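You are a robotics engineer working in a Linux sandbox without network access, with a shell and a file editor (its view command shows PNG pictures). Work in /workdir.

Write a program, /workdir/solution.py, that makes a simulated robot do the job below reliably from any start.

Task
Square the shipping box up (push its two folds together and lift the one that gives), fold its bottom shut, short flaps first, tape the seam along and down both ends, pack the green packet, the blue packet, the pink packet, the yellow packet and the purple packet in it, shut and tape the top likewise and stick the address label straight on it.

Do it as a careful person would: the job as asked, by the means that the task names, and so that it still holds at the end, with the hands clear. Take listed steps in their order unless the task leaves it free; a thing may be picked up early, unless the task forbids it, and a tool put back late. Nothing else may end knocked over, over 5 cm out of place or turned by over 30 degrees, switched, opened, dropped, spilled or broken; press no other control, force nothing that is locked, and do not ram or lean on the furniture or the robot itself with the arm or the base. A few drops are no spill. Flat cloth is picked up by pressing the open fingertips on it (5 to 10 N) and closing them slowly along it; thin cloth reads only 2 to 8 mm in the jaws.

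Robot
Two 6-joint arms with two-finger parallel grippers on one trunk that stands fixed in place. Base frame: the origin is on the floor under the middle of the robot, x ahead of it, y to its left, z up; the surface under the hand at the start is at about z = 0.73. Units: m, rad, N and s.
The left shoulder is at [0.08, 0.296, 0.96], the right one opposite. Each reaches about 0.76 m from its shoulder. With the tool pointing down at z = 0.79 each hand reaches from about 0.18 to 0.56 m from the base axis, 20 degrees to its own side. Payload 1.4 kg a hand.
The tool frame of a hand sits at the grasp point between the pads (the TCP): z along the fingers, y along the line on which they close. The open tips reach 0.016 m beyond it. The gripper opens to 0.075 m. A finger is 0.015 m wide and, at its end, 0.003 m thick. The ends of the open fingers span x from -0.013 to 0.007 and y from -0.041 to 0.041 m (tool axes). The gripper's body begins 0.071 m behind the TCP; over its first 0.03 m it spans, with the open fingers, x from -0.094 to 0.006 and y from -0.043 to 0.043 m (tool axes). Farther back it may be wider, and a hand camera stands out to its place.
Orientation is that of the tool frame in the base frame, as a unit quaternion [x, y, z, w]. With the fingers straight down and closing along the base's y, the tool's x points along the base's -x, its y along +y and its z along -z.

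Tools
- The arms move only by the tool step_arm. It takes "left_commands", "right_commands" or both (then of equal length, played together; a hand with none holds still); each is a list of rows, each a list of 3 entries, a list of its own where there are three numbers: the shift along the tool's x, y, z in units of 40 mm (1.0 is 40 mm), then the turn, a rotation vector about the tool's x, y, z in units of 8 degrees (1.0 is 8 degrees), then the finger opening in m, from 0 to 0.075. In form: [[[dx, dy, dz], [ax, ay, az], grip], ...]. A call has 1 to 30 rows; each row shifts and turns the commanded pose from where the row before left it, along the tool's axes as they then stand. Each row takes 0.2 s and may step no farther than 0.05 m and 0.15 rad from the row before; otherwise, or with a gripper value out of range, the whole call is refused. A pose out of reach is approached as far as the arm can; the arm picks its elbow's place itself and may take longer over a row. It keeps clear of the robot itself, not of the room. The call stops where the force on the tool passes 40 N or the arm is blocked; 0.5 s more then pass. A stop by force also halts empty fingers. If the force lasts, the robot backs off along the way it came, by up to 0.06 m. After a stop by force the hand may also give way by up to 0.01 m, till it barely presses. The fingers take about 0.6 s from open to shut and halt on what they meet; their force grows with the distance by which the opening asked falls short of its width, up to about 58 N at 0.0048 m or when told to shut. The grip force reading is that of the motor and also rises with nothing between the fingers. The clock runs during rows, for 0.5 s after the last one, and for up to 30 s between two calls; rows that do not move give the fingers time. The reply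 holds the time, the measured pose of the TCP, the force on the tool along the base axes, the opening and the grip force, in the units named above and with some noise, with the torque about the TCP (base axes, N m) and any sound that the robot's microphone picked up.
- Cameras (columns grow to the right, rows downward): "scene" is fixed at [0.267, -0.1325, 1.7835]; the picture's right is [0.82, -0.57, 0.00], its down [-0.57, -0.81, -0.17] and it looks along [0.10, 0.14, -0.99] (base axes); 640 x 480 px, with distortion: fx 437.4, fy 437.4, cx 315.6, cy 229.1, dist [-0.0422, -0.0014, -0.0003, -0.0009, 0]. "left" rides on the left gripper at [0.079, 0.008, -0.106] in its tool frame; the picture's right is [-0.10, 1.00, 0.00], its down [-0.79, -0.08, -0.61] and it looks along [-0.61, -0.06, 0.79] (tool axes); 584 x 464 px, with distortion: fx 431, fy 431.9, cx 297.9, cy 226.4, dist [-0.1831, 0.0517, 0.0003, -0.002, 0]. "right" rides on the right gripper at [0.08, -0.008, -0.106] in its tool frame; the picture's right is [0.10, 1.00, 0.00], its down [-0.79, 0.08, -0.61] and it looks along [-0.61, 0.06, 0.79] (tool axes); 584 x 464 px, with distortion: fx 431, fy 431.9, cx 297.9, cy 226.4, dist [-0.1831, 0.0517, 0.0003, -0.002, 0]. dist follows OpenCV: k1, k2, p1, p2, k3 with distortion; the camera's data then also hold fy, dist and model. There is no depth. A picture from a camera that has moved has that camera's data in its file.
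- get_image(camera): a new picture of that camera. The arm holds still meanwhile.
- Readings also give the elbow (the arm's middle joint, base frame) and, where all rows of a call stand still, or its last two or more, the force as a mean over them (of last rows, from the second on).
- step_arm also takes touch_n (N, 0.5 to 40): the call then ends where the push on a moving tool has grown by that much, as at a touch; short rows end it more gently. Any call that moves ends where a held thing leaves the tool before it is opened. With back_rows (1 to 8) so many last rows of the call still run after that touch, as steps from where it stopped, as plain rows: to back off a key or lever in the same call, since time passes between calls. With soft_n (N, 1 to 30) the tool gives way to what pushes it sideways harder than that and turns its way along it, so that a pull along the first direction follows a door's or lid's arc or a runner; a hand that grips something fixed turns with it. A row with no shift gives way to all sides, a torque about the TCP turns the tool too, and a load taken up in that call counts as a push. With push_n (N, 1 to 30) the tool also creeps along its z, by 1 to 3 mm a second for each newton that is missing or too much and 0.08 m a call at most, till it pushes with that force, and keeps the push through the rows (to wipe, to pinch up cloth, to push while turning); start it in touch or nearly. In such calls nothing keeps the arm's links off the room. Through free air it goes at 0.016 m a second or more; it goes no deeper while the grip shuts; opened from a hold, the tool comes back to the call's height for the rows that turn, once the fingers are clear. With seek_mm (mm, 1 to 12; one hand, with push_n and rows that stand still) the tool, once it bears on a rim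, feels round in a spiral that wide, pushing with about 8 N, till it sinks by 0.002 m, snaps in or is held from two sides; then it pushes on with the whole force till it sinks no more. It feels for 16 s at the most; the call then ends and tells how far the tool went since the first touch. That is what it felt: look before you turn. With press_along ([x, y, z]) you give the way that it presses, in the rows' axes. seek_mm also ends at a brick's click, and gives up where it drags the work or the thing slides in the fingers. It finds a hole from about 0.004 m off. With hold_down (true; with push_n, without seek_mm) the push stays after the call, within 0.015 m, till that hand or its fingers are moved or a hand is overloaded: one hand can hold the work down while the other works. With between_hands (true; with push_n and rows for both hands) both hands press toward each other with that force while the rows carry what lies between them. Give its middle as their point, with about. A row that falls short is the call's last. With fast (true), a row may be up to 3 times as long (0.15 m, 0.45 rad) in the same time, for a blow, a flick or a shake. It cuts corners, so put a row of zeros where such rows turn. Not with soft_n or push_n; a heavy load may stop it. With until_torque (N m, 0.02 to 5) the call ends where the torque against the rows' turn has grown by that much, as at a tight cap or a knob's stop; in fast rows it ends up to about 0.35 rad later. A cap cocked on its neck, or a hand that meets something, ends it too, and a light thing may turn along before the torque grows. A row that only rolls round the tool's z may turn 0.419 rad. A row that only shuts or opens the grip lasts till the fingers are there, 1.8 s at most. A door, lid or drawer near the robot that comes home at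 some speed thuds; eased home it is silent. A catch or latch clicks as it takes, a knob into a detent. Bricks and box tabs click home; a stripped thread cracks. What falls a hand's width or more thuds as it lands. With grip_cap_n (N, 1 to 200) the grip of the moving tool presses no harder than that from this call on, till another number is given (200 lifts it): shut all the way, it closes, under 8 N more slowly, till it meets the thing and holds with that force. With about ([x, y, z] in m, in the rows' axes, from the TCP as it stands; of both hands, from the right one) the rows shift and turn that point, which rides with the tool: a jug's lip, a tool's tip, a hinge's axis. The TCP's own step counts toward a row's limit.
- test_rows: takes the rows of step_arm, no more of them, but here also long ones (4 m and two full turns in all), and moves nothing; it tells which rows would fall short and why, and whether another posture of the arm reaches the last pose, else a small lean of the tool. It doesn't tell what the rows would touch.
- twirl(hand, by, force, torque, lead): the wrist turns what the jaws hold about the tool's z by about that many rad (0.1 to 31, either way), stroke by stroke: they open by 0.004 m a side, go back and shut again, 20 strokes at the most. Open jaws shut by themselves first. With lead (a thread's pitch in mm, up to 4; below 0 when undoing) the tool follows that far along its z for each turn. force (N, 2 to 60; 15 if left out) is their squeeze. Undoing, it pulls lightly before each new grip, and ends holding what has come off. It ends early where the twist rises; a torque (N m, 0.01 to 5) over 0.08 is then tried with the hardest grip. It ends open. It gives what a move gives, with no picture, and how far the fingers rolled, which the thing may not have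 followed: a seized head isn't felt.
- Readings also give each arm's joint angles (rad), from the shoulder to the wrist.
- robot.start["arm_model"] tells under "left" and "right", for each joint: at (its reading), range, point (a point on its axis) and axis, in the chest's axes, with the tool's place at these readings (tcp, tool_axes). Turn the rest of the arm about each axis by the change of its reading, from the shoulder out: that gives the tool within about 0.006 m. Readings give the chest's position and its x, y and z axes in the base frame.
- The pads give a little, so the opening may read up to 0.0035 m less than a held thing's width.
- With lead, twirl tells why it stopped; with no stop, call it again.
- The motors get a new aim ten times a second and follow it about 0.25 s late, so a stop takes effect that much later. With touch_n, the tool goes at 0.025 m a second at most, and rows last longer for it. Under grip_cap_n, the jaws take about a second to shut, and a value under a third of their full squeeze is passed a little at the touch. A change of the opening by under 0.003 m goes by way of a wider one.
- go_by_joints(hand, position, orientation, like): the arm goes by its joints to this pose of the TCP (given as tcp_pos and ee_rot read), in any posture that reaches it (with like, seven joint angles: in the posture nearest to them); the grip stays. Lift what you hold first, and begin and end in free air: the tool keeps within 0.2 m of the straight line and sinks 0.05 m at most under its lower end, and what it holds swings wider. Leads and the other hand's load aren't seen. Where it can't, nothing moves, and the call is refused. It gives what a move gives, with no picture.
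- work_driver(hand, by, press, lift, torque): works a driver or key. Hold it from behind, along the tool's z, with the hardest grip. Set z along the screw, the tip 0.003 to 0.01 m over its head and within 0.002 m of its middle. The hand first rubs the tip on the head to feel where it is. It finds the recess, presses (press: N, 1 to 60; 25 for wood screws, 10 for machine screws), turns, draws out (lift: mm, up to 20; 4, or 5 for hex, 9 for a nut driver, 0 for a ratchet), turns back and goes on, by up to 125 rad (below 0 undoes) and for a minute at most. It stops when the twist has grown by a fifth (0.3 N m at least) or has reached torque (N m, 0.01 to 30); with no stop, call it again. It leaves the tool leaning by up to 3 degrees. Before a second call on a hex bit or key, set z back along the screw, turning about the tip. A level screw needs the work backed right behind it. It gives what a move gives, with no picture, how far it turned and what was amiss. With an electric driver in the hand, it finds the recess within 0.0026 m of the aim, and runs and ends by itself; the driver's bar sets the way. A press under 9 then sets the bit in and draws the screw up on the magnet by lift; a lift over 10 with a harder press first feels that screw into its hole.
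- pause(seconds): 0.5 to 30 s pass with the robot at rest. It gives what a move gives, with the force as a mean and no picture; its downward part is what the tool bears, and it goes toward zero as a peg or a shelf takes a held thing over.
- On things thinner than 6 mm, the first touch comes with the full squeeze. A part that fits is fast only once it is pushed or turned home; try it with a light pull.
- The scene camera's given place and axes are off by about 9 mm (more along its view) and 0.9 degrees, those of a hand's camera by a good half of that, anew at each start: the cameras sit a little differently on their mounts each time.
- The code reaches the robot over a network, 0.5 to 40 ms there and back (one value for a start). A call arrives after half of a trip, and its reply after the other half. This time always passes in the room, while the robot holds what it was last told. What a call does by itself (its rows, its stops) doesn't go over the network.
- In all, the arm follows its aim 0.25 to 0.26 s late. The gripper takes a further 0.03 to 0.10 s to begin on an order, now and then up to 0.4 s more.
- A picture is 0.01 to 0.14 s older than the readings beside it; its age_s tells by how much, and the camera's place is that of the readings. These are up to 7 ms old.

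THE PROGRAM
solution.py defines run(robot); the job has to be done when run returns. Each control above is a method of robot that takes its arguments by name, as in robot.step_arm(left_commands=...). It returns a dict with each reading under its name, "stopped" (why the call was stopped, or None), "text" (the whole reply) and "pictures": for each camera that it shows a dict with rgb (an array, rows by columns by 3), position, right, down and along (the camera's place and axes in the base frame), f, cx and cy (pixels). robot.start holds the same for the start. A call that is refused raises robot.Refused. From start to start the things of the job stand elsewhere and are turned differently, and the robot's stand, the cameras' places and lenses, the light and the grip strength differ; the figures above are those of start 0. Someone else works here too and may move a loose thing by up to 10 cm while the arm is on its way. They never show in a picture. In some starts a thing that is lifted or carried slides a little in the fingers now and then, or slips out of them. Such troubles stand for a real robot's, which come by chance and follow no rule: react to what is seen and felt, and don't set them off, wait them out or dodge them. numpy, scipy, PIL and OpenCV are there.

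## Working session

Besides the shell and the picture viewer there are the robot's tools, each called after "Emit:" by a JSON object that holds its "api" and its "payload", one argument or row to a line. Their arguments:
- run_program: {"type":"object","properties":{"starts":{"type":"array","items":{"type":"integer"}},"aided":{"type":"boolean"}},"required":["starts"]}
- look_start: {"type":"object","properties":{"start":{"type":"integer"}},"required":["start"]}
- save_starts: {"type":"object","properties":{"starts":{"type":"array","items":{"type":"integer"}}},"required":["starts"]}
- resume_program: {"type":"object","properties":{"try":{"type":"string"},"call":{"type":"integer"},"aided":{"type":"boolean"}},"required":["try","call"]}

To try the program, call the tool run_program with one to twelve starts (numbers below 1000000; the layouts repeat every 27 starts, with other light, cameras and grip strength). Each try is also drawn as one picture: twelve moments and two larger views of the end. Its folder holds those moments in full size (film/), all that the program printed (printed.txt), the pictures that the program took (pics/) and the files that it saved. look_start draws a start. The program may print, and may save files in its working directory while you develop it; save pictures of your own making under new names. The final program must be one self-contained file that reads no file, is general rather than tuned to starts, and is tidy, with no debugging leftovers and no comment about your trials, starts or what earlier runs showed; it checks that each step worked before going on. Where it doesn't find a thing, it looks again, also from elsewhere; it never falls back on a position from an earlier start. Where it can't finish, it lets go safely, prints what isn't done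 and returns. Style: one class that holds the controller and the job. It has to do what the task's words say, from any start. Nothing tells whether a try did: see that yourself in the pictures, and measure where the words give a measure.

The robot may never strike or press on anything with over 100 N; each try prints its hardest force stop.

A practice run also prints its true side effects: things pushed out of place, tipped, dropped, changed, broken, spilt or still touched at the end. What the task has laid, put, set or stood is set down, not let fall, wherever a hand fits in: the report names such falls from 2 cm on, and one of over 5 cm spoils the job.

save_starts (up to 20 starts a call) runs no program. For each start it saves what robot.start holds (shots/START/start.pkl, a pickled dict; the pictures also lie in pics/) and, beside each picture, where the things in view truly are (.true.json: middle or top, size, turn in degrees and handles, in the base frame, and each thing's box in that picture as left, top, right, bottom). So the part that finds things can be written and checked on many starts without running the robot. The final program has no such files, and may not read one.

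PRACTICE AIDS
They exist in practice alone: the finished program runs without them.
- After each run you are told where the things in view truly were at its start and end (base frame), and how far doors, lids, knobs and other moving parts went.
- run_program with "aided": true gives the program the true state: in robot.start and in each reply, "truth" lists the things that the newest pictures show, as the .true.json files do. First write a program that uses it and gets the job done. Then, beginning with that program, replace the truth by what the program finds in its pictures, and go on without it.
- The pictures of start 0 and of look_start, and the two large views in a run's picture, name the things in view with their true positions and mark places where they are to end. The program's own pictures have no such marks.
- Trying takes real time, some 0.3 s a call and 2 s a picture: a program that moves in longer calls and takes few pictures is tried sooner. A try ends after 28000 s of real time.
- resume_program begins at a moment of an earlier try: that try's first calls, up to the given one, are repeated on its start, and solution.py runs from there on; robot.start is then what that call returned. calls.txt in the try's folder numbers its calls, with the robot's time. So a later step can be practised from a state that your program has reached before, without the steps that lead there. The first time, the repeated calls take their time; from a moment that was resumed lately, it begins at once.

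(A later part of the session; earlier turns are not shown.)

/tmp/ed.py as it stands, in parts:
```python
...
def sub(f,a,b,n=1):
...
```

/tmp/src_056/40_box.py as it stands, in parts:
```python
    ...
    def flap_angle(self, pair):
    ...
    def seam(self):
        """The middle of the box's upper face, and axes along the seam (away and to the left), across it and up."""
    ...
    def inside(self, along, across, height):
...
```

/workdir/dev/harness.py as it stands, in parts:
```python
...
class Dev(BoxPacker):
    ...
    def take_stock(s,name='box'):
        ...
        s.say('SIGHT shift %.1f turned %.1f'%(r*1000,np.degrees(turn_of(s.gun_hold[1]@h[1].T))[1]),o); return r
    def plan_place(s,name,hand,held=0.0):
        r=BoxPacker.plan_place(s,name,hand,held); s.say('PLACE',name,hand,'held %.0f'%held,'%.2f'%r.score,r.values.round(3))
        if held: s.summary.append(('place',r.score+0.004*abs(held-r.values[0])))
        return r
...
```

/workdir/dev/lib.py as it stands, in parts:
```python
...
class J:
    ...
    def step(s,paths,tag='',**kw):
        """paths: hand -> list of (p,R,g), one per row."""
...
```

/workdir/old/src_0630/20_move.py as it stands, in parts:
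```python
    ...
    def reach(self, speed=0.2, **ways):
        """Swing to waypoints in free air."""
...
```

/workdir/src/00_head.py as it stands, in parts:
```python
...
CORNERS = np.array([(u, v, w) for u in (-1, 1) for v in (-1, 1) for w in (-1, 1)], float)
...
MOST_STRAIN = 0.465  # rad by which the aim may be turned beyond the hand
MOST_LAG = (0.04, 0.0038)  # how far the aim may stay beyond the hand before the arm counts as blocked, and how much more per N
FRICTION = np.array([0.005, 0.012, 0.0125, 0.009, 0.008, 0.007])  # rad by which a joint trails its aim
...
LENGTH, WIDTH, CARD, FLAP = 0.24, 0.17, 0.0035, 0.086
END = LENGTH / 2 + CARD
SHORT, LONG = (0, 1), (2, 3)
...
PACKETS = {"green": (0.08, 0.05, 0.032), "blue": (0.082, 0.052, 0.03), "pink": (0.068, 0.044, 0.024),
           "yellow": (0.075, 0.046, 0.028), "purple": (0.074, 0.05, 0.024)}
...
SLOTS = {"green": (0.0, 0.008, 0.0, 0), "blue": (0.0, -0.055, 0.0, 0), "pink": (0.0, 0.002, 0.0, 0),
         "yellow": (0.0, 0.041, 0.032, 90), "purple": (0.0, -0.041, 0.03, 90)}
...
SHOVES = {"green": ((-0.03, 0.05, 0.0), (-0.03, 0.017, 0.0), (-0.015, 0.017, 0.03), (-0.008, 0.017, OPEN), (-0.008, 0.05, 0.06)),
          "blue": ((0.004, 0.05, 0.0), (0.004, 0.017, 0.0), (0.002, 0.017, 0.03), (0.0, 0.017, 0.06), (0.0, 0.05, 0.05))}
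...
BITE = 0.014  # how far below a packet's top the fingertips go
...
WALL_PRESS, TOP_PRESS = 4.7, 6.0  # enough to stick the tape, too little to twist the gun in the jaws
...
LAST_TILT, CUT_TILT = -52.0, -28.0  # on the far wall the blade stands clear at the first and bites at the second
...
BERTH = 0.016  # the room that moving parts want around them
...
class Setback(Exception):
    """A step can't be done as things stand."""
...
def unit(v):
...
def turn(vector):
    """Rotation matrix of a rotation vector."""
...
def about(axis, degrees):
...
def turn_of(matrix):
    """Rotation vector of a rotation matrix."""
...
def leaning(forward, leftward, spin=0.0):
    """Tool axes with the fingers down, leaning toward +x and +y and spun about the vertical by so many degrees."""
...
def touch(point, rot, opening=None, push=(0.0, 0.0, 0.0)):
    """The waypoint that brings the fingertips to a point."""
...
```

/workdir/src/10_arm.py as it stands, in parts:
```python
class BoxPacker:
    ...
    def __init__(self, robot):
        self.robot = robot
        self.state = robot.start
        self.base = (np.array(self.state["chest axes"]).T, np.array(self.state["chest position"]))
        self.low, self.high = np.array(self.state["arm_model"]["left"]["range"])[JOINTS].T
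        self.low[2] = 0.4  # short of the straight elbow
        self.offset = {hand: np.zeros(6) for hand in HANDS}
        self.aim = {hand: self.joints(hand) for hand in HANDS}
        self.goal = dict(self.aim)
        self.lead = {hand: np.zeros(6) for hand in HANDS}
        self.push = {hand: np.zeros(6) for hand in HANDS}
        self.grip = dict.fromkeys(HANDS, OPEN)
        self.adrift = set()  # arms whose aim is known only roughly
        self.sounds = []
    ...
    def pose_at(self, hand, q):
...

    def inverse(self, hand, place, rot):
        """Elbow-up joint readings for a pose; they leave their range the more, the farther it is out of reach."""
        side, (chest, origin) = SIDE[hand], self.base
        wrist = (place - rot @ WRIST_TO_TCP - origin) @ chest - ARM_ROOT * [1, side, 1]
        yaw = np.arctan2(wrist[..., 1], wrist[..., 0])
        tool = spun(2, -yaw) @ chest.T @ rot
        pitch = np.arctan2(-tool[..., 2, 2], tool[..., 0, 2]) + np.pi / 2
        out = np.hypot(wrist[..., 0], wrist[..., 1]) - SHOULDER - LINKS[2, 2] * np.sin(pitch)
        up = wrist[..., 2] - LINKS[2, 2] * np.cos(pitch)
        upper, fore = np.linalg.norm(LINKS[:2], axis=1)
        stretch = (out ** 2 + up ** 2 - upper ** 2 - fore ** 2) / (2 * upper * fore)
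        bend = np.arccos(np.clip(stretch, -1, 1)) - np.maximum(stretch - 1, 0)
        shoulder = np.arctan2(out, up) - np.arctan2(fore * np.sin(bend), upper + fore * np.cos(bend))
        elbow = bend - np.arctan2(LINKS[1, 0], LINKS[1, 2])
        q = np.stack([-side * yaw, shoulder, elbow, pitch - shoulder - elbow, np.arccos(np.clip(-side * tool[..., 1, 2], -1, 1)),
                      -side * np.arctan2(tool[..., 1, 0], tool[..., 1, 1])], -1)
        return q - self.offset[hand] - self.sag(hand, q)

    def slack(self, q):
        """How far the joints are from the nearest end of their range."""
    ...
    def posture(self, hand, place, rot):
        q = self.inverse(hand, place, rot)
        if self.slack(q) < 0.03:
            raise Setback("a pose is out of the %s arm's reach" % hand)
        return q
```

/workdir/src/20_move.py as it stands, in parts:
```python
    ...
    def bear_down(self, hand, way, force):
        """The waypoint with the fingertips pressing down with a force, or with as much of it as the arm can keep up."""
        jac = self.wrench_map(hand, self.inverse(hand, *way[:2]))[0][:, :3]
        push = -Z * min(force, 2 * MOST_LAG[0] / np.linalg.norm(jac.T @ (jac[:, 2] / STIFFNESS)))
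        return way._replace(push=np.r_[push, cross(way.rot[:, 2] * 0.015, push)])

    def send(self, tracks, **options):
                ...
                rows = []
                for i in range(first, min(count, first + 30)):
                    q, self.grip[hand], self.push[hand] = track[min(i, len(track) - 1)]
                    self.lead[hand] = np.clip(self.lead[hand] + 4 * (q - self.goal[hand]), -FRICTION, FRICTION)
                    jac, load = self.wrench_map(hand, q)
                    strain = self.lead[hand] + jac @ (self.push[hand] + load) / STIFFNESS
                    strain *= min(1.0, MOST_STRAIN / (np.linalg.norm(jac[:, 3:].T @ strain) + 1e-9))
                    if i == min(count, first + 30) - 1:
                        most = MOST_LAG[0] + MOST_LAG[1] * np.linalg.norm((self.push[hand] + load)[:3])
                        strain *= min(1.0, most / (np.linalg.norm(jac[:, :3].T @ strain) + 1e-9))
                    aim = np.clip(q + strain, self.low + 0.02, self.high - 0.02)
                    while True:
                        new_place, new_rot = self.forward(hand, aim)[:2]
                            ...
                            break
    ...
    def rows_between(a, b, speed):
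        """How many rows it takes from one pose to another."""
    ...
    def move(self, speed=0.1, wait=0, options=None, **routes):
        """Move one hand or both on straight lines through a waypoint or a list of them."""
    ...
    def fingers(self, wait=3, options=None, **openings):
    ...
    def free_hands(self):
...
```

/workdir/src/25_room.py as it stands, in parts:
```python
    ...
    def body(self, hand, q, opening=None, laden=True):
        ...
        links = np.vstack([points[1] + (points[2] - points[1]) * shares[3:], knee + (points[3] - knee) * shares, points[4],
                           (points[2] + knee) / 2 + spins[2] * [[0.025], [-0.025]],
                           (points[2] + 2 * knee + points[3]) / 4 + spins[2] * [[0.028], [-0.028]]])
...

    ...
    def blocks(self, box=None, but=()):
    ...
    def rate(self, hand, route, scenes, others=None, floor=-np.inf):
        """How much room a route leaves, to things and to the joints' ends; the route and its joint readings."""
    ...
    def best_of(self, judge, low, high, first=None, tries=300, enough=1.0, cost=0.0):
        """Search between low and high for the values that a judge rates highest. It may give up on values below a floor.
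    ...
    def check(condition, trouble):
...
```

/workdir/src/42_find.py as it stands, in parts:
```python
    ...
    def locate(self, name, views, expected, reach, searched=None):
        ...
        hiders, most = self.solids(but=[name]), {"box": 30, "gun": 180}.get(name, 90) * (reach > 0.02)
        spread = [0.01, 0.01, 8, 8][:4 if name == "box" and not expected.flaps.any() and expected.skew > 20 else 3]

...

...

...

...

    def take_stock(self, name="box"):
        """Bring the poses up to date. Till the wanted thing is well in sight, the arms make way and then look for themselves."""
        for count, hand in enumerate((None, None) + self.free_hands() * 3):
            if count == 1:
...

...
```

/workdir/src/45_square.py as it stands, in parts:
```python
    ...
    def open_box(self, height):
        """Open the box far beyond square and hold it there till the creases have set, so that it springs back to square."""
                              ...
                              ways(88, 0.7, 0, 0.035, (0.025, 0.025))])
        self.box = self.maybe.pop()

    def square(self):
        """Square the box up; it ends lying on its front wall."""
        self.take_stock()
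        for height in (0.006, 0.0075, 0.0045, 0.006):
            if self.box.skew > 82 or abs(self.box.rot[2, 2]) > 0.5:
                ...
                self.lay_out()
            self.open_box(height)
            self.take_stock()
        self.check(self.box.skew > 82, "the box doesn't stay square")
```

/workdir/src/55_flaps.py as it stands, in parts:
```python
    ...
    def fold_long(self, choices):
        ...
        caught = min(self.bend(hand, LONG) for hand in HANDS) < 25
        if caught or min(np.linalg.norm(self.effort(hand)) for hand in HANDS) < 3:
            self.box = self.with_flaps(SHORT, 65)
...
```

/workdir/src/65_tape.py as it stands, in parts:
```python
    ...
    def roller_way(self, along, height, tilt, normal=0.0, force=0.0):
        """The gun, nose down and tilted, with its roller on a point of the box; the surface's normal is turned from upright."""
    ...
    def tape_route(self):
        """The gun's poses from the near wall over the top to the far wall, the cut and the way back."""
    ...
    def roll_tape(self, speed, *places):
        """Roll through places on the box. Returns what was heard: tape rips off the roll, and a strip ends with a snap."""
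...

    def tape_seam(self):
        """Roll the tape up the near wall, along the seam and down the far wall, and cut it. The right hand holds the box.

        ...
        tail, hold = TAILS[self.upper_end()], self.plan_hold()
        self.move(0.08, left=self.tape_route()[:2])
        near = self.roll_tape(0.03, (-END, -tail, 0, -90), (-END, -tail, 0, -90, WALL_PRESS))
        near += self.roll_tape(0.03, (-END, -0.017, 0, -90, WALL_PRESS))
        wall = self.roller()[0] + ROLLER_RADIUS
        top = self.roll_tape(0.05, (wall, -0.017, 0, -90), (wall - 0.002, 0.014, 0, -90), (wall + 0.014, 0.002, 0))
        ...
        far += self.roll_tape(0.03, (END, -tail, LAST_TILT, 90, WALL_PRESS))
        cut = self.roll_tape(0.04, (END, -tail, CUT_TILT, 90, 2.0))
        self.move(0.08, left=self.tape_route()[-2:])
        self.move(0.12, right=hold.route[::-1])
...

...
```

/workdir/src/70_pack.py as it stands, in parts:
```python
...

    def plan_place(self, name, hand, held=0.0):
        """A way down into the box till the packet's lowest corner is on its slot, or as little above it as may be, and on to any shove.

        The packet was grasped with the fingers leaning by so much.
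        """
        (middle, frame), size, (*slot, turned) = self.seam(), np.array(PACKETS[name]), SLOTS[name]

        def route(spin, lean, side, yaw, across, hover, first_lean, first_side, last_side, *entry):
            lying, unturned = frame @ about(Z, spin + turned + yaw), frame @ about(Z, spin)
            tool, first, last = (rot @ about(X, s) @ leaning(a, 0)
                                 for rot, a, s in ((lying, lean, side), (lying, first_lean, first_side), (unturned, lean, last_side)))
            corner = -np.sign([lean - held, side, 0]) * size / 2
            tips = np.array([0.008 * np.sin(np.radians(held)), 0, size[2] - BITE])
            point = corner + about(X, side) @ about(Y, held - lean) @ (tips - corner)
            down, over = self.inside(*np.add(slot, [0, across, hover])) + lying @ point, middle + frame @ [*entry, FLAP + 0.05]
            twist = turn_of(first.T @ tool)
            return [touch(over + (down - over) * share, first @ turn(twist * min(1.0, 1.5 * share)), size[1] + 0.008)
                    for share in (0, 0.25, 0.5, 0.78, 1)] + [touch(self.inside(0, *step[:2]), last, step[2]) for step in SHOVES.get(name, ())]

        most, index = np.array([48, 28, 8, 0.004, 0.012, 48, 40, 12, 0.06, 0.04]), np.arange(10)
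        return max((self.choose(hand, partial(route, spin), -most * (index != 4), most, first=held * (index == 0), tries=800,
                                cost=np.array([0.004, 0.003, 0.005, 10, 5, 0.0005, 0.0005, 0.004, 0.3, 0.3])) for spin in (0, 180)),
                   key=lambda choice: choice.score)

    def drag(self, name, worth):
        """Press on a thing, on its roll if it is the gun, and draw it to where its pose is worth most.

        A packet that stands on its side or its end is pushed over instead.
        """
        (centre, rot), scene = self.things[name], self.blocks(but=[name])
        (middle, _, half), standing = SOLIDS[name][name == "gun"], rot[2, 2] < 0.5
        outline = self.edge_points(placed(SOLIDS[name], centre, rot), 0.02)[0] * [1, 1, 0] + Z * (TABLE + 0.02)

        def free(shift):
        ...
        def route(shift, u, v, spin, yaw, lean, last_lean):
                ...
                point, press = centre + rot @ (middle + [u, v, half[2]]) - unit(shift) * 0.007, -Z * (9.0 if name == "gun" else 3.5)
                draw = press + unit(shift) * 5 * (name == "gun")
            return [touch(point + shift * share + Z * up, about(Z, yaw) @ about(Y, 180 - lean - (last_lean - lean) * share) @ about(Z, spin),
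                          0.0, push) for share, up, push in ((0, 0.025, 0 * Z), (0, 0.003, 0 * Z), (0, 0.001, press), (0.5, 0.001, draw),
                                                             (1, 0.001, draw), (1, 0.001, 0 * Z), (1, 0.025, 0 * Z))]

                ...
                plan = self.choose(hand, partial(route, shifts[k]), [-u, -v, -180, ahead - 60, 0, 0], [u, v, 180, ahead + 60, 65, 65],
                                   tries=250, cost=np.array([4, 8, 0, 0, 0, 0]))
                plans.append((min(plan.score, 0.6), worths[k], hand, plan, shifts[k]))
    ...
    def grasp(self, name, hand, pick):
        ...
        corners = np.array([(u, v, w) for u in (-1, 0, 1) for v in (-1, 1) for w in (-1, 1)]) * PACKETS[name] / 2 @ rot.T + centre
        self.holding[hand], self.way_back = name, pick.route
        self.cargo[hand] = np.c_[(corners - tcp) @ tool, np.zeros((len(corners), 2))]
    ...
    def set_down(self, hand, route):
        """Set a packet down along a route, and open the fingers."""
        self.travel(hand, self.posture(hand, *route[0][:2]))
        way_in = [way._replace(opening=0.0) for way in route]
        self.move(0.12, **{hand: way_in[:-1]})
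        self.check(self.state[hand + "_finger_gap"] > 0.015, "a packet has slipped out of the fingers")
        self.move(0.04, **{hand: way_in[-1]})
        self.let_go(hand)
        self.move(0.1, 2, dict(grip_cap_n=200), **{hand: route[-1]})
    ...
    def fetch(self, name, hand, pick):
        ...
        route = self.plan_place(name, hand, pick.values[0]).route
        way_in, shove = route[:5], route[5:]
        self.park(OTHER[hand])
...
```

View /workdir/v/m.png

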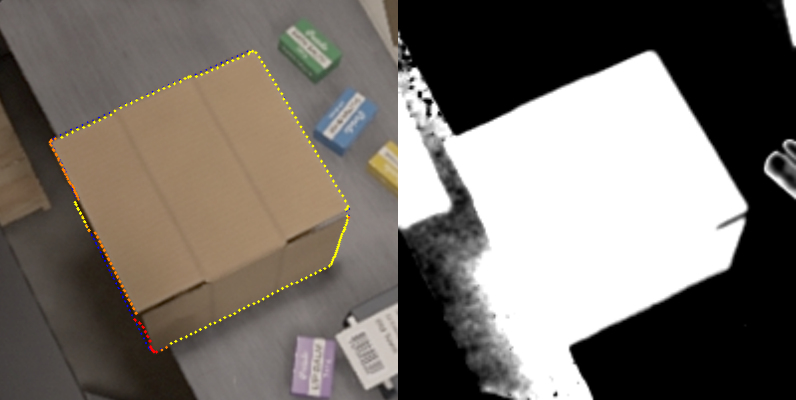

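```bash
cd /workdir && cat dev/ed.py && cat > /tmp/e8.py <<'E'
exec(open('/workdir/dev/ed.py').read())
# D1: fall short
sub('10','self.low[2] = 0.4 ','self.low[2] = 0.46 ')
sub('10','def inverse(self, hand, place, rot):','def inverse(self, hand, place, rot, least_bend=-np.inf):')
sub('10','bend = np.arccos(np.clip(stretch, -1, 1)) - np.maximum(stretch - 1, 0)','bend = np.maximum(np.arccos(np.clip(stretch, -1, 1)) - np.maximum(stretch - 1, 0), least_bend)')
sub('10','''        q = self.inverse(hand, place, rot)
        if self.slack(q) < 0.03:
            raise Setback("a pose is out of the %s arm's reach" % hand)
        return q''','''        """Joint readings for a pose, or for one close to it if it is just out of reach."""
        q = np.clip(self.inverse(hand, place, rot, 0.26 + self.offset[hand][2]), self.low + 0.03, self.high - 0.03)
        self.check(self.rows_between(self.pose_at(hand, q), (place, rot), 0.06) < 1, "a pose is out of the %s arm's reach" % hand)
        return q''')
# B
sub('00','MOST_LAG = (0.04, 0.0038)','MOST_LAG = (0.032, 0.0044)')
sub('20','min(force, 2 * MOST_LAG[0] / ','min(force, 0.08 / ')
sub('20','np.linalg.norm((self.push[hand] + load)[:3])','np.linalg.norm(self.push[hand][:3])')
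sub('65','''        self.move(0.08, left=self.tape_route()[:2])
        near = self.roll_tape(0.03, (-END, -tail, 0, -90), (-END, -tail, 0, -90, WALL_PRESS))
        near += self.roll_tape(0.03, (-END, -0.017, 0, -90, WALL_PRESS))
''','''        self.move(0.08, left=[self.tape_route()[0], self.roller_way(-END - 0.014, 0.025 - tail, 0, -90)])
        near = self.roll_tape(0.03, (-END - 0.014, -tail, 0, -90), (-END, -tail, 0, -90), *[(-END, -tail, 0, -90, WALL_PRESS)] * 4,
                              (-END, -0.017, 0, -90, WALL_PRESS))
''')
sub('65','''        cut = self.roll_tape(0.04, (END, -tail, CUT_TILT, 90, 2.0))
''','''        with suppress(Setback):  # the jolt of the cut may stop the arm
            self.roll_tape(0.04, (END, -tail, CUT_TILT, 90, 2.0))
        cut = self.sounds
        self.check("snap" in cut, "the tape isn't cut")
''')
# C
sub('55','if caught or min(np.linalg.norm','if caught or self.flap_angle(LONG) < 40 and min(np.linalg.norm')
# D2
sub('25','''(points[2] + knee) / 2 + spins[2] * [[0.025], [-0.025]],''','''(3 * points[2] - knee) / 2, (points[2] + knee) / 2 + spins[2] * [[0.025], [-0.025]],''')
# A
sub('42','''not expected.flaps.any() and expected.skew > 20 else 3]''','''len(views) > 1 and not expected.flaps.any() and expected.skew > 20 else 3]''')
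sub('42','''    def take_stock(self, name="box"):''','''    def take_stock(self, name="box", closely=False):''')
sub('42','''enumerate((None, None) + self.free_hands() * 3):''','''enumerate((None, None) * (not closely) + self.free_hands() * 3, 2 * closely):''')
sub('45','''        """Square the box up; it ends lying on its front wall."""
        self.take_stock()
''','''        """Square the box up; it ends lying on its front wall. From above alone, its skew can't be told from its place."""
        self.take_stock(closely=bool(self.maybe))
''')
sub('45','''            self.open_box(height)
            self.take_stock()''','''            self.open_box(height)
            self.take_stock(closely=True)''')
sub('45','self.box = self.maybe.pop()','self.box = self.maybe[-1]')
# drags
sub('70','''                draw = press + unit(shift) * 5 * (name == "gun")
''','''                draw = press + unit(shift) * 5 * (name == "gun")
            if max(lean, last_lean) > 42:  # a finger that lies low on its corner doesn't grip
                spin = 90 * round(spin / 90)
''')
sub('70','cost=np.array([4, 8, 0, 0, 0, 0]))','first=[0, 0, 0, ahead, 20, 20], cost=np.array([4, 8, 0, 0, 0.003, 0.003]))')
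# placing
cut('70','    def plan_place(','    def drag(','''    def plan_place(self, name, hand, held=0.0):
        """A way down into the box for a packet that was grasped with the fingers leaning by so much, and on to any shove.

        It leads till the packet's lowest corner is on its slot, or as little above it as may be, and then lets it swivel flat.
        """
        (middle, frame), size, (*slot, turned) = self.seam(), np.array(PACKETS[name]), SLOTS[name]
        tips, scenes = np.array([0.008 * np.sin(np.radians(held)), 0, size[2] / 2 - BITE]), [self.blocks()] * 20
        corners = (CORNERS * size / 2 - tips) @ leaning(held, 0) + Z * 0.015

        def judge(spin, floor, lean, side, yaw, across, hover, first_lean, first_side, last_side, *entry):
            lying, unturned = frame @ about(Z, spin + turned + yaw), frame @ about(Z, spin)
            tool, first, last = (rot @ about(X, s) @ leaning(a, 0) for rot, a, s in (
                (lying, lean, side), (lying, first_lean, first_side), (unturned, lean, last_side)))
            corner = np.sign([held - lean, -side, -1]) * size / 2
            foot = self.inside(*np.add(slot, [0, across, hover + size[2] / 2])) + lying @ corner
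            down, flat = (foot + lying @ about(X, side) @ about(Y, tilt) @ (tips - corner) for tilt in (held - lean, 0))
            over, twist = middle + frame @ [*entry, FLAP + 0.06], turn_of(first.T @ tool)
            way_in = [touch(over + (down - over) * share, first @ turn(twist * min(1.0, 1.5 * share)), size[1] + 0.008)
                      for share in (0, 0.25, 0.5, 0.78, 1)]
            points = np.array([way.place + corners @ way.rot.T - middle for way in way_in]) @ frame
            gaps = np.maximum(([LENGTH / 2, WIDTH / 2] - np.abs(points[..., :2])).min(-1), points[..., 2] - FLAP)
            room = (gaps.min(1) / [BERTH, BERTH, 0.01, 0.005, 0.002]).min()
            shove = [touch(self.inside(0, *step[:2]), last, step[2]) for step in SHOVES.get(name, ())]
            score, route, path = self.rate(hand, way_in + [touch(flat, tool, size[1] + 0.008)] + shove, scenes, None,
                                           np.inf if room < floor else floor)
            return min(score, room), route, path

        most, index = np.array([48, 28, 8, 0.008, 0.014, 48, 40, 12, 0.06, 0.04]), np.arange(10)
        cost = np.array([0.002, 0.003, 0.005, 10, 5, 0.0005, 0.0005, 0.004, 0.3, 0.3])
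        return max((self.best_of(partial(judge, spin), -most * (index != 4), most, held * (index == 0), 800, cost=cost)
                    for spin in (0, 180)), key=lambda choice: choice.score)

''')
sub('70','self.holding[hand], self.way_back = name, pick.route','self.holding[hand], self.way_back = name, pick.route + pick.route[-1:]')
sub('70','''        """Set a packet down along a route, and open the fingers."""''','''        """Set a packet down along a route, holding it loosely on the last stretch, and open the fingers."""''')
sub('70','''        self.move(0.12, **{hand: way_in[:-1]})''','''        self.move(0.12, **{hand: way_in[:-2]})''')
sub('70','''        self.move(0.04, **{hand: way_in[-1]})
''','''        self.move(0.04, **{hand: way_in[-2]})
        self.move(0.04, 1, dict(grip_cap_n=2), **{hand: way_in[-2:]})
''')
sub('70','way_in, shove = route[:5], route[5:]','way_in, shove = route[:6], route[6:]')
E
python3 /tmp/e8.py && grep -n "plan_place\|PLACE" dev/harness.py && sed -n 1,200p dev/harness.py | cut -c1-200
```

```text
import glob
def sub(f,a,b,n=1):
    f=glob.glob('/workdir/src/%s*'%f)[0]; s=open(f).read(); assert s.count(a)>=1,(f,a); assert n is None or s.count(a)==n,(f,a,s.count(a)); open(f,'w').write(s.replace(a,b))
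def cut(f,a,z,b):
    "replace from a up to (not including) z"
    f=glob.glob('/workdir/src/%s*'%f)[0]; s=open(f).read(); i=s.index(a); k=s.index(z,i+1) if z else len(s); open(f,'w').write(s[:i]+b+s[k:])
161:    def plan_place(s,name,hand,held=0.0):
162:        r=BoxPacker.plan_place(s,name,hand,held); s.say('PLACE',name,hand,'held %.0f'%held,'%.2f'%r.score,r.values.round(3))

# ======================= development harness =======================
import pickle, time, base64, zlib, traceback, copy, sys
np.set_printoptions(precision=3,suppress=True,linewidth=200)
DEV=[]; DRY=False
TN=dict(green='green packet',blue='blue packet',pink='pink packet',yellow='yellow packet',purple='purple packet',label='address label',gun='red tape gun')
WALLS=('left','right','front','back')
def plain(v):
    if isinstance(v,(Box,Way,Choice)): return (type(v).__name__,)+tuple(plain(x) for x in v)
    if isinstance(v,list): return [plain(x) for x in v]
    return copy.deepcopy(v)
def unplain(v):
    if isinstance(v,tuple) and len(v) and isinstance(v[0],str) and v[0] in('Box','Way','Choice'): return globals()[v[0]](*[unplain(x) for x in v[1:]])
    if isinstance(v,list): return [unplain(x) for x in v]
    return v
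def kabsch(A,B):
    a,b=A.mean(0),B.mean(0); U,_,Vt=np.linalg.svd((B-b).T@(A-a)); R=U@np.diag([1,1,np.linalg.det(U@Vt)])@Vt; return R,b-R@a
def fit_truth(T,last=None):
    sk=[t['now'] if k!='back wall' else 180-t['now'] for k,t in T.items() if k.endswith(' wall')]
    sk=np.mean(sk) if sk else last.skew
    fl=np.zeros((2,4)) if last is None else last.flaps.copy()
    for e,en in enumerate(('bottom','top')):
        for i,w in enumerate(WALLS):
            if f'{w} {en} flap' in T: fl[e,i]=T[f'{w} {en} flap']['now']
    P=BoxPacker.panels(Box(np.zeros(3),np.eye(3),sk,fl)); A=[];B=[]
    for i,w in enumerate(WALLS):
        k='shipping box' if w=='front' else w+' wall'
        if k in T: A.append(P[i][0]); B.append(T[k]['centre'])
        for e,en in enumerate(('bottom','top')):
            t=T.get(f'{w} {en} flap')
            if t: c,R,h=P[4+4*e+i]; A+=[c,c-R[:,1]*h[1]]; B+=[t['centre'],t['pivot']]
    R,t=kabsch(np.array(A),np.array(B))
    return Box(t,R,sk,fl)
class Spy:
    def __init__(s,robot,dev): s.r=robot; s.start=robot.start; s.Refused=robot.Refused; s.dev=dev
    def __getattr__(s,name):
        def call(**kw):
            r=getattr(s.r,name)(**kw); s.dev.heard(name,kw,r); return r
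        return call
class Dev(BoxPacker):
    SKIP=('robot','state','records','out','T','cpu','random')
    def __init__(s,robot,saved=None):
        DEV[:]=[s]; s.records=[]; s.out=open('log.txt','w'); s.T={}; s.calls=0; s.K=None; s.tbox=None; s.done=0; s.cpu=time.process_time(); s.summary=[]
        if saved and 'calls' in saved:
            s.robot=Spy(robot,s); s.random=np.random.default_rng(0); s.state=robot.start if 'left_tcp_pos' in robot.start else saved['state']
        else: BoxPacker.__init__(s,Spy(robot,s))
        s.__dict__.update({k:unplain(v) for k,v in (saved or {}).items() if k not in s.SKIP})
        s.resumed=s.done; s.done=0; s.see(robot.start)
    def snapshot(s,skip=()): return {k:plain(v) for k,v in s.__dict__.items() if k not in s.SKIP+skip}
    def see(s,r):
        for t in r.get('truth') or []: s.T[t['name'].replace('shipping box ','')]=dict(t,call=s.calls)
    def say(s,*a): print('#%d'%s.calls,*a,file=s.out,flush=True)
    def heard(s,name,kw,r):
        s.calls+=1; s.see(r)
        s.records.append(dict(n=s.calls,name=name,kw=kw,reply={k:v for k,v in r.items() if k!='pictures'},snap=None if DRY else s.snapshot(('lens','cargo','way_back','summary'))))
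        if 'left_tcp_pos' in r and name!='test_rows':
            s.state=r; o='%.1f'%r['clock']
            if DRY or kw.get('seconds')==0.5: return
            for h in HANDS:
                if h+'_commands' in kw or kw.get('hand')==h:
                    p,R=s.pose(h); g,G=s.target(h)
                    o+=' |%s %s e%s %.1fd F%s g%.1f/%.0f'%(h[0],p.round(3),((p-g)*1000).round(0),np.degrees(np.linalg.norm(turn_of(R@G.T))),s.effort(h).round(0),r[h+'_finger_gap']*1000,r[h+'_finger_fo
            extra=[l for l in r['text'].split('\n') if not l.startswith(('clock','left_','right_','chest','left joints','right joints','stops so far'))]
            f=sys._getframe(2); names=[]
            while f and len(names)<2:
                if f.f_code.co_name not in('send','move','swing','move_both','fingers','call','wrapped','roll_tape','resync'): names.append(f.f_code.co_name)
                f=f.f_back
            s.say(' ',names[0],o,r['stopped'] or '',' '.join(extra))
            if s.K and 'travel' not in names: s.truths(names[0])
    def look(s,name):
        v=BoxPacker.look(s,name)
        cv2.imwrite('v%04d_%s.png'%(s.calls,name),v['rgb'][:,:,::-1])
        s.records[-1]['view']={k:x for k,x in v.items() if k not in('rgb','clear')}; v['n']=s.calls
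        return v
    def true_box(s):
        T={k:t for k,t in s.T.items() if t['call']==s.calls}
        if sum('flap' in k for k in T)<2: return None
        b=fit_truth(T,s.tbox); s.tbox=b; K,t=s.K
        return b._replace(centre=K.T@(b.centre-t),rot=K.T@b.rot)
    def true_thing(s,name):
        t=s.T.get(TN[name]); K,sh=s.K
        return t and t['call']==s.calls and (K.T@(np.array(t['centre'])-sh),t['yaw']-heading(K[:,0]),t['tilt'])
    def truths(s,where):
        b=s.true_box(); o=''
        if b:
            o='box %s d%s rot%s skew %.0f %s'%(b.centre.round(3),((b.centre-s.box.centre)*1000).round(0),np.degrees(turn_of(b.rot@s.box.rot.T)).round(0),b.skew,' '.join('%.0f'%a for a in b.flaps[s.upp
        for h,n in s.holding.items():
            t=n and s.true_thing(n)
            if t and n=='gun':
                c,G=s.gun_pose(); o+=' gun slip %s'%((t[0]-c)@G*1000).round(0)
                if where=='tape_seam': o+=' roller %s'%(s.roller()*1000).round(0)
            elif t: p,R=s.pose(h); o+=' %s in hand %s yaw %.0f tilt %.0f'%(n,((t[0]-p)@R*1000).round(0),t[1],t[2])
        if where in('set_down','shove','fetch','stick_label','take_stock'):
            for n in (*PACKETS,'label'):
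                t=s.true_thing(n)
                if t and b and np.all(np.abs((t[0]-b.centre)@b.rot)[:2]<(0.13,0.1)) and (n=='label' or where!='stick_label'):
                    F=s.seam()[1]; o+=' %s%s %.0f/%.0f'%(n[:2],((t[0]-np.r_[b.centre[:2],FLOOR])@F*1000).round(0),(t[1]-heading(F[:,0])+90)%180-90,t[2])
        if o: s.say('      T',o)
    def mark(s,name):
        d=s.snapshot(); d['state']={k:v for k,v in s.state.items() if k!='pictures'}
        pickle.dump(d,open('ck_%s.pkl'%name,'wb'))
    def attempt(s,title,step):
        if s.done<s.resumed: s.done+=1; return True
        if s.done>=STOP: raise KeyboardInterrupt
        s.mark('%02d'%s.done); s.say('STEP',s.done,title,'t=%.0f cpu=%.0f'%(s.state['clock'],time.process_time()-s.cpu))
        def run():
            try: step()
            except Setback as e:
                s.say('SETBACK',e,' < '.join(f.name for f in traceback.extract_tb(e.__traceback__)[::-1] if f.name not in('wrapped','check','run')))
                if DRY: raise KeyboardInterrupt
                raise
            except Exception:
                s.say('SETBACK CRASH',traceback.format_exc())
                if DRY: raise KeyboardInterrupt
                raise
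        ok=BoxPacker.attempt(s,title,run); s.done+=1
        if not DRY: pickle.dump(s.records,open('rec.pkl','wb'))
        return ok
    def get_bearings(s):
        BoxPacker.get_bearings(s)
        s.say('edge %.3f'%s.edge,'leaflet',(s.fixed[len(FIXED)][0]-s.fixed[len(FIXED)][1]@[0,0,0.17]),'box',s.box.centre,'%.0f'%(heading(s.box.rot[:,0])-90),{k:v[0][:2].round(2).tolist() for k,v in s.
        N=[k for k in s.things if TN[k] in s.T]
        if len(N)>3:
            A=np.array([s.things[k][0] for k in N]); B=np.array([s.T[TN[k]]['centre'] for k in N]); A[:,2]=B[:,2]=0
            s.K=kabsch(np.vstack([A,A+Z]),np.vstack([B,B+Z])); s.say('frame yaw %.1f'%heading(s.K[0][:,0]),'errors',(np.linalg.norm(A@s.K[0].T+s.K[1]-B,axis=1)*1000).round(1))
    def locate(s,name,views,expected,reach,searched=None):
        f=BoxPacker.locate(s,name,views,expected,reach,searched)
        if name=='box' or len(views)>1 or reach>0.02 or f.seen>0.25 and (not f.sure or np.linalg.norm(f.pose[0]-expected[0])>0.005):
            e=''
            if s.K and name!='box':
                t=s.true_thing(name)
                if t: e='err %s %.0f'%(((f.pose[0]-t[0])*1000).round(0),(heading(f.pose[1][:,0])-t[1]+45)%90-45)
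            elif s.K:
                b=s.true_box()
                if b: e='err %s rot%s skew %.0f/%.0f'%(((f.pose[0]-b.centre)*1000).round(0),np.degrees(turn_of(f.pose.rot@b.rot.T)).round(0),f.pose.skew,b.skew)
            s.say('    see',name,len(views),reach,'SURE' if f.sure else 'no','merit %.2f seen %.2f'%f[1:3],'off',((f.pose[0]-expected[0])*1000).round(0),e)
        return f
    def take_stock(s,name='box'):
        BoxPacker.take_stock(s,name)
        if s.K: s.truths('take_stock')
    def approach(s,name,**c):
        s.say('APPROACH',sys._getframe(1).f_code.co_name,name,*['%s %.2f %s'%(h,x.score,'' if x.values is None else x.values.round(2)) for h,x in c.items()])
        s.summary.append((sys._getframe(1).f_code.co_name,min(x.score for x in c.values())))
        BoxPacker.approach(s,name,**c)
    def find_spot(s,*a):
        t=time.process_time(); r=BoxPacker.find_spot(s,*a); s.say('SPOT',sys._getframe(1).f_code.co_name,'%.2f'%r[0],r[1],'room %.2f'%a[0](*r[1]),{h:round(float(c.score),2) for h,c in r[2].items()},'%
        s.summary.append(('spot',r[0])); return r
    def recover(s,keep_hold=False):
        s.say('RECOVER',keep_hold,bool(s.hold_down))
        try: BoxPacker.recover(s,keep_hold)
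        except Exception as e:
            s.say('SETBACK in recover',e if isinstance(e,Setback) else traceback.format_exc()); raise
    def aim_tape(s):
        BoxPacker.aim_tape(s); s.say('VEER',s.veer,'room %.2f'%s.tape_room()); s.summary.append(('tape',s.tape_room()))
    def sight_gun(s,tol):
        h=s.gun_hold; r=BoxPacker.sight_gun(s,tol); o=''; t=s.K and s.T.get('red tape gun')
        if t and t['call']==s.calls:
            K,sh=s.K; c=K.T@(np.array(t['centre'])-sh); C,G=s.gun_pose(); u=(K.T@(np.array(t['handles'][0])-sh)-c)@G; piv=np.arctan2(-u[2],-u[0])
            o='true piv %.1f roller off %s'%(np.degrees(piv),(((c-C)@G+[0,0,0.139*piv])*1000).round(0))
        s.say('SIGHT shift %.1f turned %.1f'%(r*1000,np.degrees(turn_of(s.gun_hold[1]@h[1].T))[1]),o); return r
    def plan_place(s,name,hand,held=0.0):
        r=BoxPacker.plan_place(s,name,hand,held); s.say('PLACE',name,hand,'held %.0f'%held,'%.2f'%r.score,r.values.round(3))
        if held: s.summary.append(('place',r.score+0.004*abs(held-r.values[0])))
        return r
    def bend(s,hand,pair):
        r=BoxPacker.bend(s,hand,pair); s.say('    bend',hand,'%.0f'%r); return r
def run(robot):
    saved=pickle.loads(zlib.decompress(base64.b64decode(SAVED))) if SAVED else None
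    if saved and 'calls' not in saved: saved=saved.get(tuple(np.round(robot.start['pictures']['scene']['position'],3)))
    d=Dev(robot,saved)
    try: main(d)
    except KeyboardInterrupt: pass
    except Exception: print(traceback.format_exc()[-700:]); d.say(traceback.format_exc())
    finally:
        d.say('END t=%.0f cpu=%.0f'%(d.state['clock'],time.process_time()-d.cpu)); d.mark('end'); pickle.dump(d.records,open('rec.pkl','wb'))
STOP=99
def main(d): d.work()
```

```bash
cd /workdir && sed -i "s/def take_stock(s,name='box'):/def take_stock(s,name='box',closely=False):/; s/BoxPacker.take_stock(s,name)/BoxPacker.take_stock(s,name,closely)/; s/r.score+0.004\*abs(held-r.values\[0\])/r.score/" dev/harness.py && cat dev/dry.py | cut -c1-220 && (timeout 560 python3 dev/dry.py 17 20 > /tmp/d1.txt 2>&1 & timeout 560 python3 dev/dry.py 2 22 > /tmp/d2.txt 2>&1; wait; cat /tmp/d1.txt /tmp/d2.txt | cut -c1-600)
```

```text
#!/usr/bin/env python3
"""dry.py [-v] layouts... : the whole job with an ideal fake robot and no perception; worlds from dev/worlds/N.pkl"""
import sys,os,pickle,glob,time
os.environ['OMP_NUM_THREADS']=os.environ['OPENBLAS_NUM_THREADS']='1'
import numpy as np
exec(compile(''.join(open(f).read() for f in sorted(glob.glob('/workdir/src/*.py')))+open('/workdir/dev/harness.py').read(),'sol','exec'))
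DRY=True; SEE='see=1' in sys.argv
class Fake:
    class Refused(Exception): pass
    def __init__(s,start): s.start=start; s.t=0
    def reply(s):
        d=DEV[0]; r=dict(s.start,text='',stopped=None,clock=s.t,heard='rip, rip, rip')
        for h in HANDS: r[h+'_joint angles']=list(np.insert(d.goal[h],2,0)); r[h+'_finger_gap']=max(d.grip[h],0.02*(d.holding[h] not in(None,'label')))
        return r
    def step_arm(s,**k):
        s.t+=0.5+0.2*max(len(k.get(h+'_commands',[])) for h in HANDS); return s.reply()
    def pause(s,seconds): s.t+=seconds; return s.reply()
    def get_image(s,camera):
        d=DEV[0]; v=dict(zip(('place','rot'),d.camera_pose(camera)),name=camera); img=np.full((480,640,3) if camera=='scene' else (464,584,3),150,np.uint8)
        items=[('box',b) for b in d.panels(d.box)]+[(n,b) for n,(c,R) in d.packed.items() for b in placed(SOLIDS[n],d.box.centre+d.box.rot@c,d.box.rot@R)]
        items+=[(n,b) for n,p in d.things.items() if n not in d.holding.values() and n not in GONE for b in placed(OUTLINES[n],*(MOVED.get(n) or p))]
        faces=[]
        for n,(c,R,h) in items:
            col=np.array([240,240,240.]) if n=='label' else 130*np.exp(1.5*np.array([HUES[n][0],0,HUES[n][1]]))
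            for ax in range(3):
                for sg in(1,-1):
                    P=c+(CORNERS[CORNERS[:,ax]==sg]*h)@R.T
                    if sg*R[:,ax]@(v['place']-P[0])>0: faces.append((P[:,2].max()+(n=='label')*0.002,P,col*(0.8+0.2*abs(R[2,ax]))))
        for _,P,col in sorted(faces,key=lambda f:f[0]):
            px=d.project(v,P)
            if (px!=-99).all(): cv2.fillConvexPoly(img,cv2.convexHull((px*8).astype(np.int32)),np.clip(col,0,255).tolist(),cv2.LINE_AA,3)
        return dict(pictures={camera:dict(rgb=img)},text='')
MOVED={}; GONE=set()
class Seeing(Dev):
    def mark(s,n): Dev.mark(s,'%d_%s'%(s.layout,n))
    def check(s,c,t):
        if not c and not any(w in t for w in('missed','roller','feeder')): raise Setback(t)
    def effort(s,*a): return 7*Z
class Dry(Dev):
    def effort(s,*a): return 7*Z
    def take_stock(s,name='box'): s.maybe=[]; s.park()
    def confirm(s,*a): pass
    def look(s,*a): pass
    def sight_gun(s,t): return 0
    def follow(s,*a): return 1,False
    def locate(s,*a): return Sighting(False,0,1,None)
    def mark(s,n): Dev.mark(s,'%d_%s'%(s.layout,n))
    def check(s,c,t):
        if not c and not any(w in t for w in('missed','roller')): raise Setback(t)
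def dry(i,first=1,seed=0):
    os.makedirs('/tmp/dry',exist_ok=True); os.chdir('/tmp/dry')
    start=pickle.load(open('/workdir/shots/0/start.pkl','rb')); f=Fake(start); d=(Seeing if SEE else Dry)(f); d.out=open('log%d.txt'%i,'w')
    W=pickle.load(open(f'/workdir/dev/worlds/{i}.pkl' if first==1 else f'ck_{i}_{first:02d}.pkl','rb'))
    d.__dict__.update({k:unplain(v) for k,v in W.items() if k in d.__dict__ and k not in d.SKIP}); d.fixed=list(FIXED)+d.fixed[2:] if first==1 else d.fixed; d.layout=i; d.resumed=first; d.done=0; d.K=None; d.summary=[]; 
    d.grey={n:np.float32([0,0,np.log(155)]) for n in d.lens}
    d.state=f.reply(); t=time.process_time()
    try: d.work()
    except KeyboardInterrupt: pass
    except Exception: print(traceback.format_exc())
    d.mark('end')
    bad=[l.strip() for l in open('log%d.txt'%i) if 'SETBACK' in l]
    print('%2d'%i,'step',d.done,'%.0fs cpu %.0f'%(f.t,time.process_time()-t),'low:',' '.join('%s=%.2f'%x for x in d.summary if x[1]<0.6),*bad,flush=True)
if __name__=='__main__':
    A=[a for a in sys.argv[1:] if '=' not in a]; O=dict(a.split('=') for a in sys.argv[1:] if '=' in a)
    STOP=int(O.get('stop',99)); TRIES=1
    import builtins; _p=builtins.print
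    def print(*a,**k):
        if not(a and isinstance(a[0],str) and a[0].startswith('The box is')): _p(*a,**k)
    for i in (map(int,A) if A else range(int(O.get('half',0)),27,2 if 'half' in O else 1)): dry(i,int(O.get('first',1)),int(O.get('seed',0)))
17 step 1 0s cpu 0 low:  #0 SETBACK CRASH Traceback (most recent call last):
20 step 1 0s cpu 0 low:  #0 SETBACK CRASH Traceback (most recent call last):
 2 step 1 0s cpu 0 low:  #0 SETBACK CRASH Traceback (most recent call last):
22 step 1 0s cpu 0 low:  #0 SETBACK CRASH Traceback (most recent call last):
```

```bash
cd /workdir && sed -i "s/def take_stock(s,name='box'): s.maybe/def take_stock(s,name='box',closely=False): s.maybe/" dev/dry.py && (timeout 570 python3 dev/dry.py 17 20 > /tmp/d1.txt 2>&1 & timeout 570 python3 dev/dry.py 2 22 > /tmp/d2.txt 2>&1; wait; cat /tmp/d1.txt /tmp/d2.txt | cut -c1-600); for i in 17 20 2 22; do grep -E "PLACE.*held [1-9-]|APPROACH (grasp|drag)" /tmp/dry/log$i.txt | sed -E 's/\[ +/[/g; s/ +/ /g' | cut -c1-140; done
```

```text
17 step 2 219s cpu 54 low:  #77 SETBACK the tape isn't cut tape_seam < seal
20 step 2 225s cpu 49 low:  #78 SETBACK the tape isn't cut tape_seam < seal
 2 step 2 228s cpu 48 low:  #79 SETBACK the tape isn't cut tape_seam < seal
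22 step 2 231s cpu 53 low:  #79 SETBACK the tape isn't cut tape_seam < seal
```

```bash
cd /workdir && cat > /tmp/e9.py <<'E'
exec(open('/workdir/dev/ed.py').read())
cut('65','        with suppress(Setback):  # the jolt','        self.move(0.08, left=self.tape_route()[-2:])','''        cut = self.cut_tape(tail)
''')
sub('65','''    def tape_seam(self):''','''    def cut_tape(self, tail):
        """Tilt the blade into the tape till it snaps; the jolt may stop the arm. Returns what was heard."""
        heard = []
        for tilt in (CUT_TILT, CUT_TILT + 5, CUT_TILT + 10):
            with suppress(Setback):
                self.roll_tape(0.04, (END, -tail, tilt, 90, 2.0))
            heard += self.sounds
            if "snap" in heard:
                return heard
        raise Setback("the tape isn't cut")

    def tape_seam(self):''')
E
python3 /tmp/e9.py; sed -i "s/heard='rip, rip, rip')/heard='rip, rip, rip'+', snap'*any(f.name=='cut_tape' for f in traceback.extract_stack()))/" dev/dry.py; sed -i "s/'roll_tape','resync')/'roll_tape','resync','cut_tape')/" dev/harness.py
(timeout 570 python3 dev/dry.py 17 20 > /tmp/d1.txt 2>&1 & timeout 570 python3 dev/dry.py 2 22 > /tmp/d2.txt 2>&1; wait; cat /tmp/d1.txt /tmp/d2.txt | cut -c1-600); for i in 17 20 2 22; do grep -E "PLACE.*held [1-9-]|APPROACH (grasp|drag)" /tmp/dry/log$i.txt | sed -E 's/\[ +/[/g; s/ +/ /g' | cut -c1-140; done
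```

```text
17 step 15 664s cpu 189 low: place=0.51 place=0.18 place=0.38 spot=0.51 fold_long=0.51
20 step 15 675s cpu 174 low: place=0.11 place=0.49 place=0.48
 2 step 15 709s cpu 180 low: place=0.40 place=0.33 place=0.46 place=0.51 place=0.51
22 step 15 691s cpu 156 low: place=0.22 grasp=0.57 place=0.54 place=0.39
#108 PLACE green left held 30 0.51 [2.715 1.839 1.964 -0. 0.006 -20.859 25.315 10.778 -0.013 0.005]
#108 APPROACH grasp green left 0.90 [30.16 -0.51 -0.25]
#121 PLACE blue left held 49 0.18 [4.401 -24.234 1.757 0.001 0.005 -3.475 -29.714 -8.992 0.01 -0.008]
#121 APPROACH grasp blue left 0.64 [49.43 -18. -11.71]
#134 PLACE pink left held 48 0.62 [5.115 2.711 -0.251 -0. 0.013 -15.917 18.326 3.085 0.02 -0.013]
#134 APPROACH grasp pink left 0.82 [48.38 5.09 0.54]
#145 APPROACH drag yellow left 0.90 [0. 0. -87.46 -8.36 40.96 21.28]
#149 PLACE yellow right held 28 0.67 [-0.159 -1.881 1.259 0.008 0.014 16.856 25.967 9.119 -0.019 -0.006]
#149 APPROACH grasp yellow right 0.88 [27.7 1.98 2.28]
#160 PLACE purple right held 22 0.38 [-3.111 2.822 -4.1 -0.007 0.011 -5.685 -15.15 1.452 -0.044 -0.006]
#160 APPROACH grasp purple right 0.91 [21.54 -0.64 1.98]
#109 PLACE green left held 51 0.11 [5.362 -3.722 1.631 0.002 -0. 9.826 -1.329 -10.605 0.016 0.004]
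#109 APPROACH grasp green left 0.79 [51.36 10.72 0.49]
#122 PLACE blue left held 35 0.49 [2.476 -22.958 1.151 0.005 0.003 -3.493 -40. -8.131 0.008 -0.027]
#122 APPROACH grasp blue left 0.89 [35.47 -0.52 0.13]
#135 PLACE pink left held 47 0.61 [4.255 -4.756 -1.192 -0. 0.01 -11.672 -21.351 10.516 -0.018 0.016]
#135 APPROACH grasp pink left 0.73 [46.89 17.27 3.82]
#146 APPROACH drag yellow left 0.91 [0. -0. -108.26 -17.1 46.76 19.44]
#150 PLACE yellow right held 24 0.67 [0.515 -1.469 -0.287 0.008 0.014 24.764 15.676 3.915 0.008 -0.013]
#150 APPROACH grasp yellow right 0.91 [23.62 2.76 -0.44]
#161 PLACE purple right held 31 0.48 [-1.434 4.102 -3.184 -0.007 0.014 -13.547 -36.728 1.58 0.037 0.035]
#161 APPROACH grasp purple right 0.90 [30.56 0.16 -0.53]
#110 PLACE green left held -27 0.40 [-1.714 4.95 0.287 -0.002 0.003 38.295 30.779 12. -0.033 -0.029]
#110 APPROACH grasp green left 0.76 [-26.91 -9.63 11.04]
#123 PLACE blue left held 44 0.33 [4.405 20.556 -0.206 0.003 0. -11.11 33.031 8.342 0.038 -0.023]
#123 APPROACH grasp blue left 0.86 [43.86 -0.28 0.61]
#136 APPROACH drag pink right 0.85 [0.01 0. 55.38 52.7 32.19 42.8 ]
#140 PLACE pink right held -10 0.46 [2.848 -4.386 -1.739 0.005 0.009 26.35 -37.4 -1.789 0.001 0.01 ]
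#140 APPROACH grasp pink right 0.81 [-10.04 -7.26 12. ]
#151 APPROACH drag yellow left 0.89 [-0.01 0. -93.14 -18.72 42.54 19.58]
#155 PLACE yellow left held 46 0.51 [-0.071 5.03 -0.216 0.008 0.014 27.167 34.457 -4.32 0.004 -0.003]
#155 APPROACH grasp yellow left 0.86 [46.01 1.07 0.12]
#166 APPROACH drag purple left 0.97 [-0. -0. -18.75 -7.74 20.03 21.51]
#170 PLACE purple right held -0 0.51 [-1.56 6.578 -3.072 -0.002 0.012 7.466 -21.474 -9.647 -0.01 0.012]
#170 APPROACH grasp purple right 0.99 [-0.11 1.39 -0.05]
#110 PLACE green left held -35 0.22 [-3.215 2.914 1.573 -0.003 0.012 17.886 3.45 12. -0.029 -0.026]
#110 APPROACH grasp green left 0.57 [-35. 15.59 -11.61]
#123 APPROACH drag blue left 0.97 [0. -0. -80.61 4.81 30.69 19.99]
#127 PLACE blue left held -1 0.85 [0.138 -24.885 0.099 -0. 0. -40.717 -22.05 -7.549 -0.008 -0.012]
#127 APPROACH grasp blue left 0.97 [-0.61 -2.22 1.35]
#140 PLACE pink left held 47 0.64 [4.801 7.352 0.428 -0.002 0.003 -27.756 36.908 7.971 -0.02 -0.005]
#140 APPROACH grasp pink left 0.85 [46.56 0.74 0.26]
#151 PLACE yellow right held 52 0.54 [2.25 6.122 2.542 0.007 0.014 21.499 19.782 -8.213 0.002 0.024]
#151 APPROACH grasp yellow right 0.68 [51.72 18. -2.16]
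#162 PLACE purple right held 33 0.39 [1.129 1.822 -3.519 -0. 0.014 -18.615 -33.211 -3.532 0.029 -0.008]
#162 APPROACH grasp purple right 0.90 [32.62 -0.05 -0.03]
```

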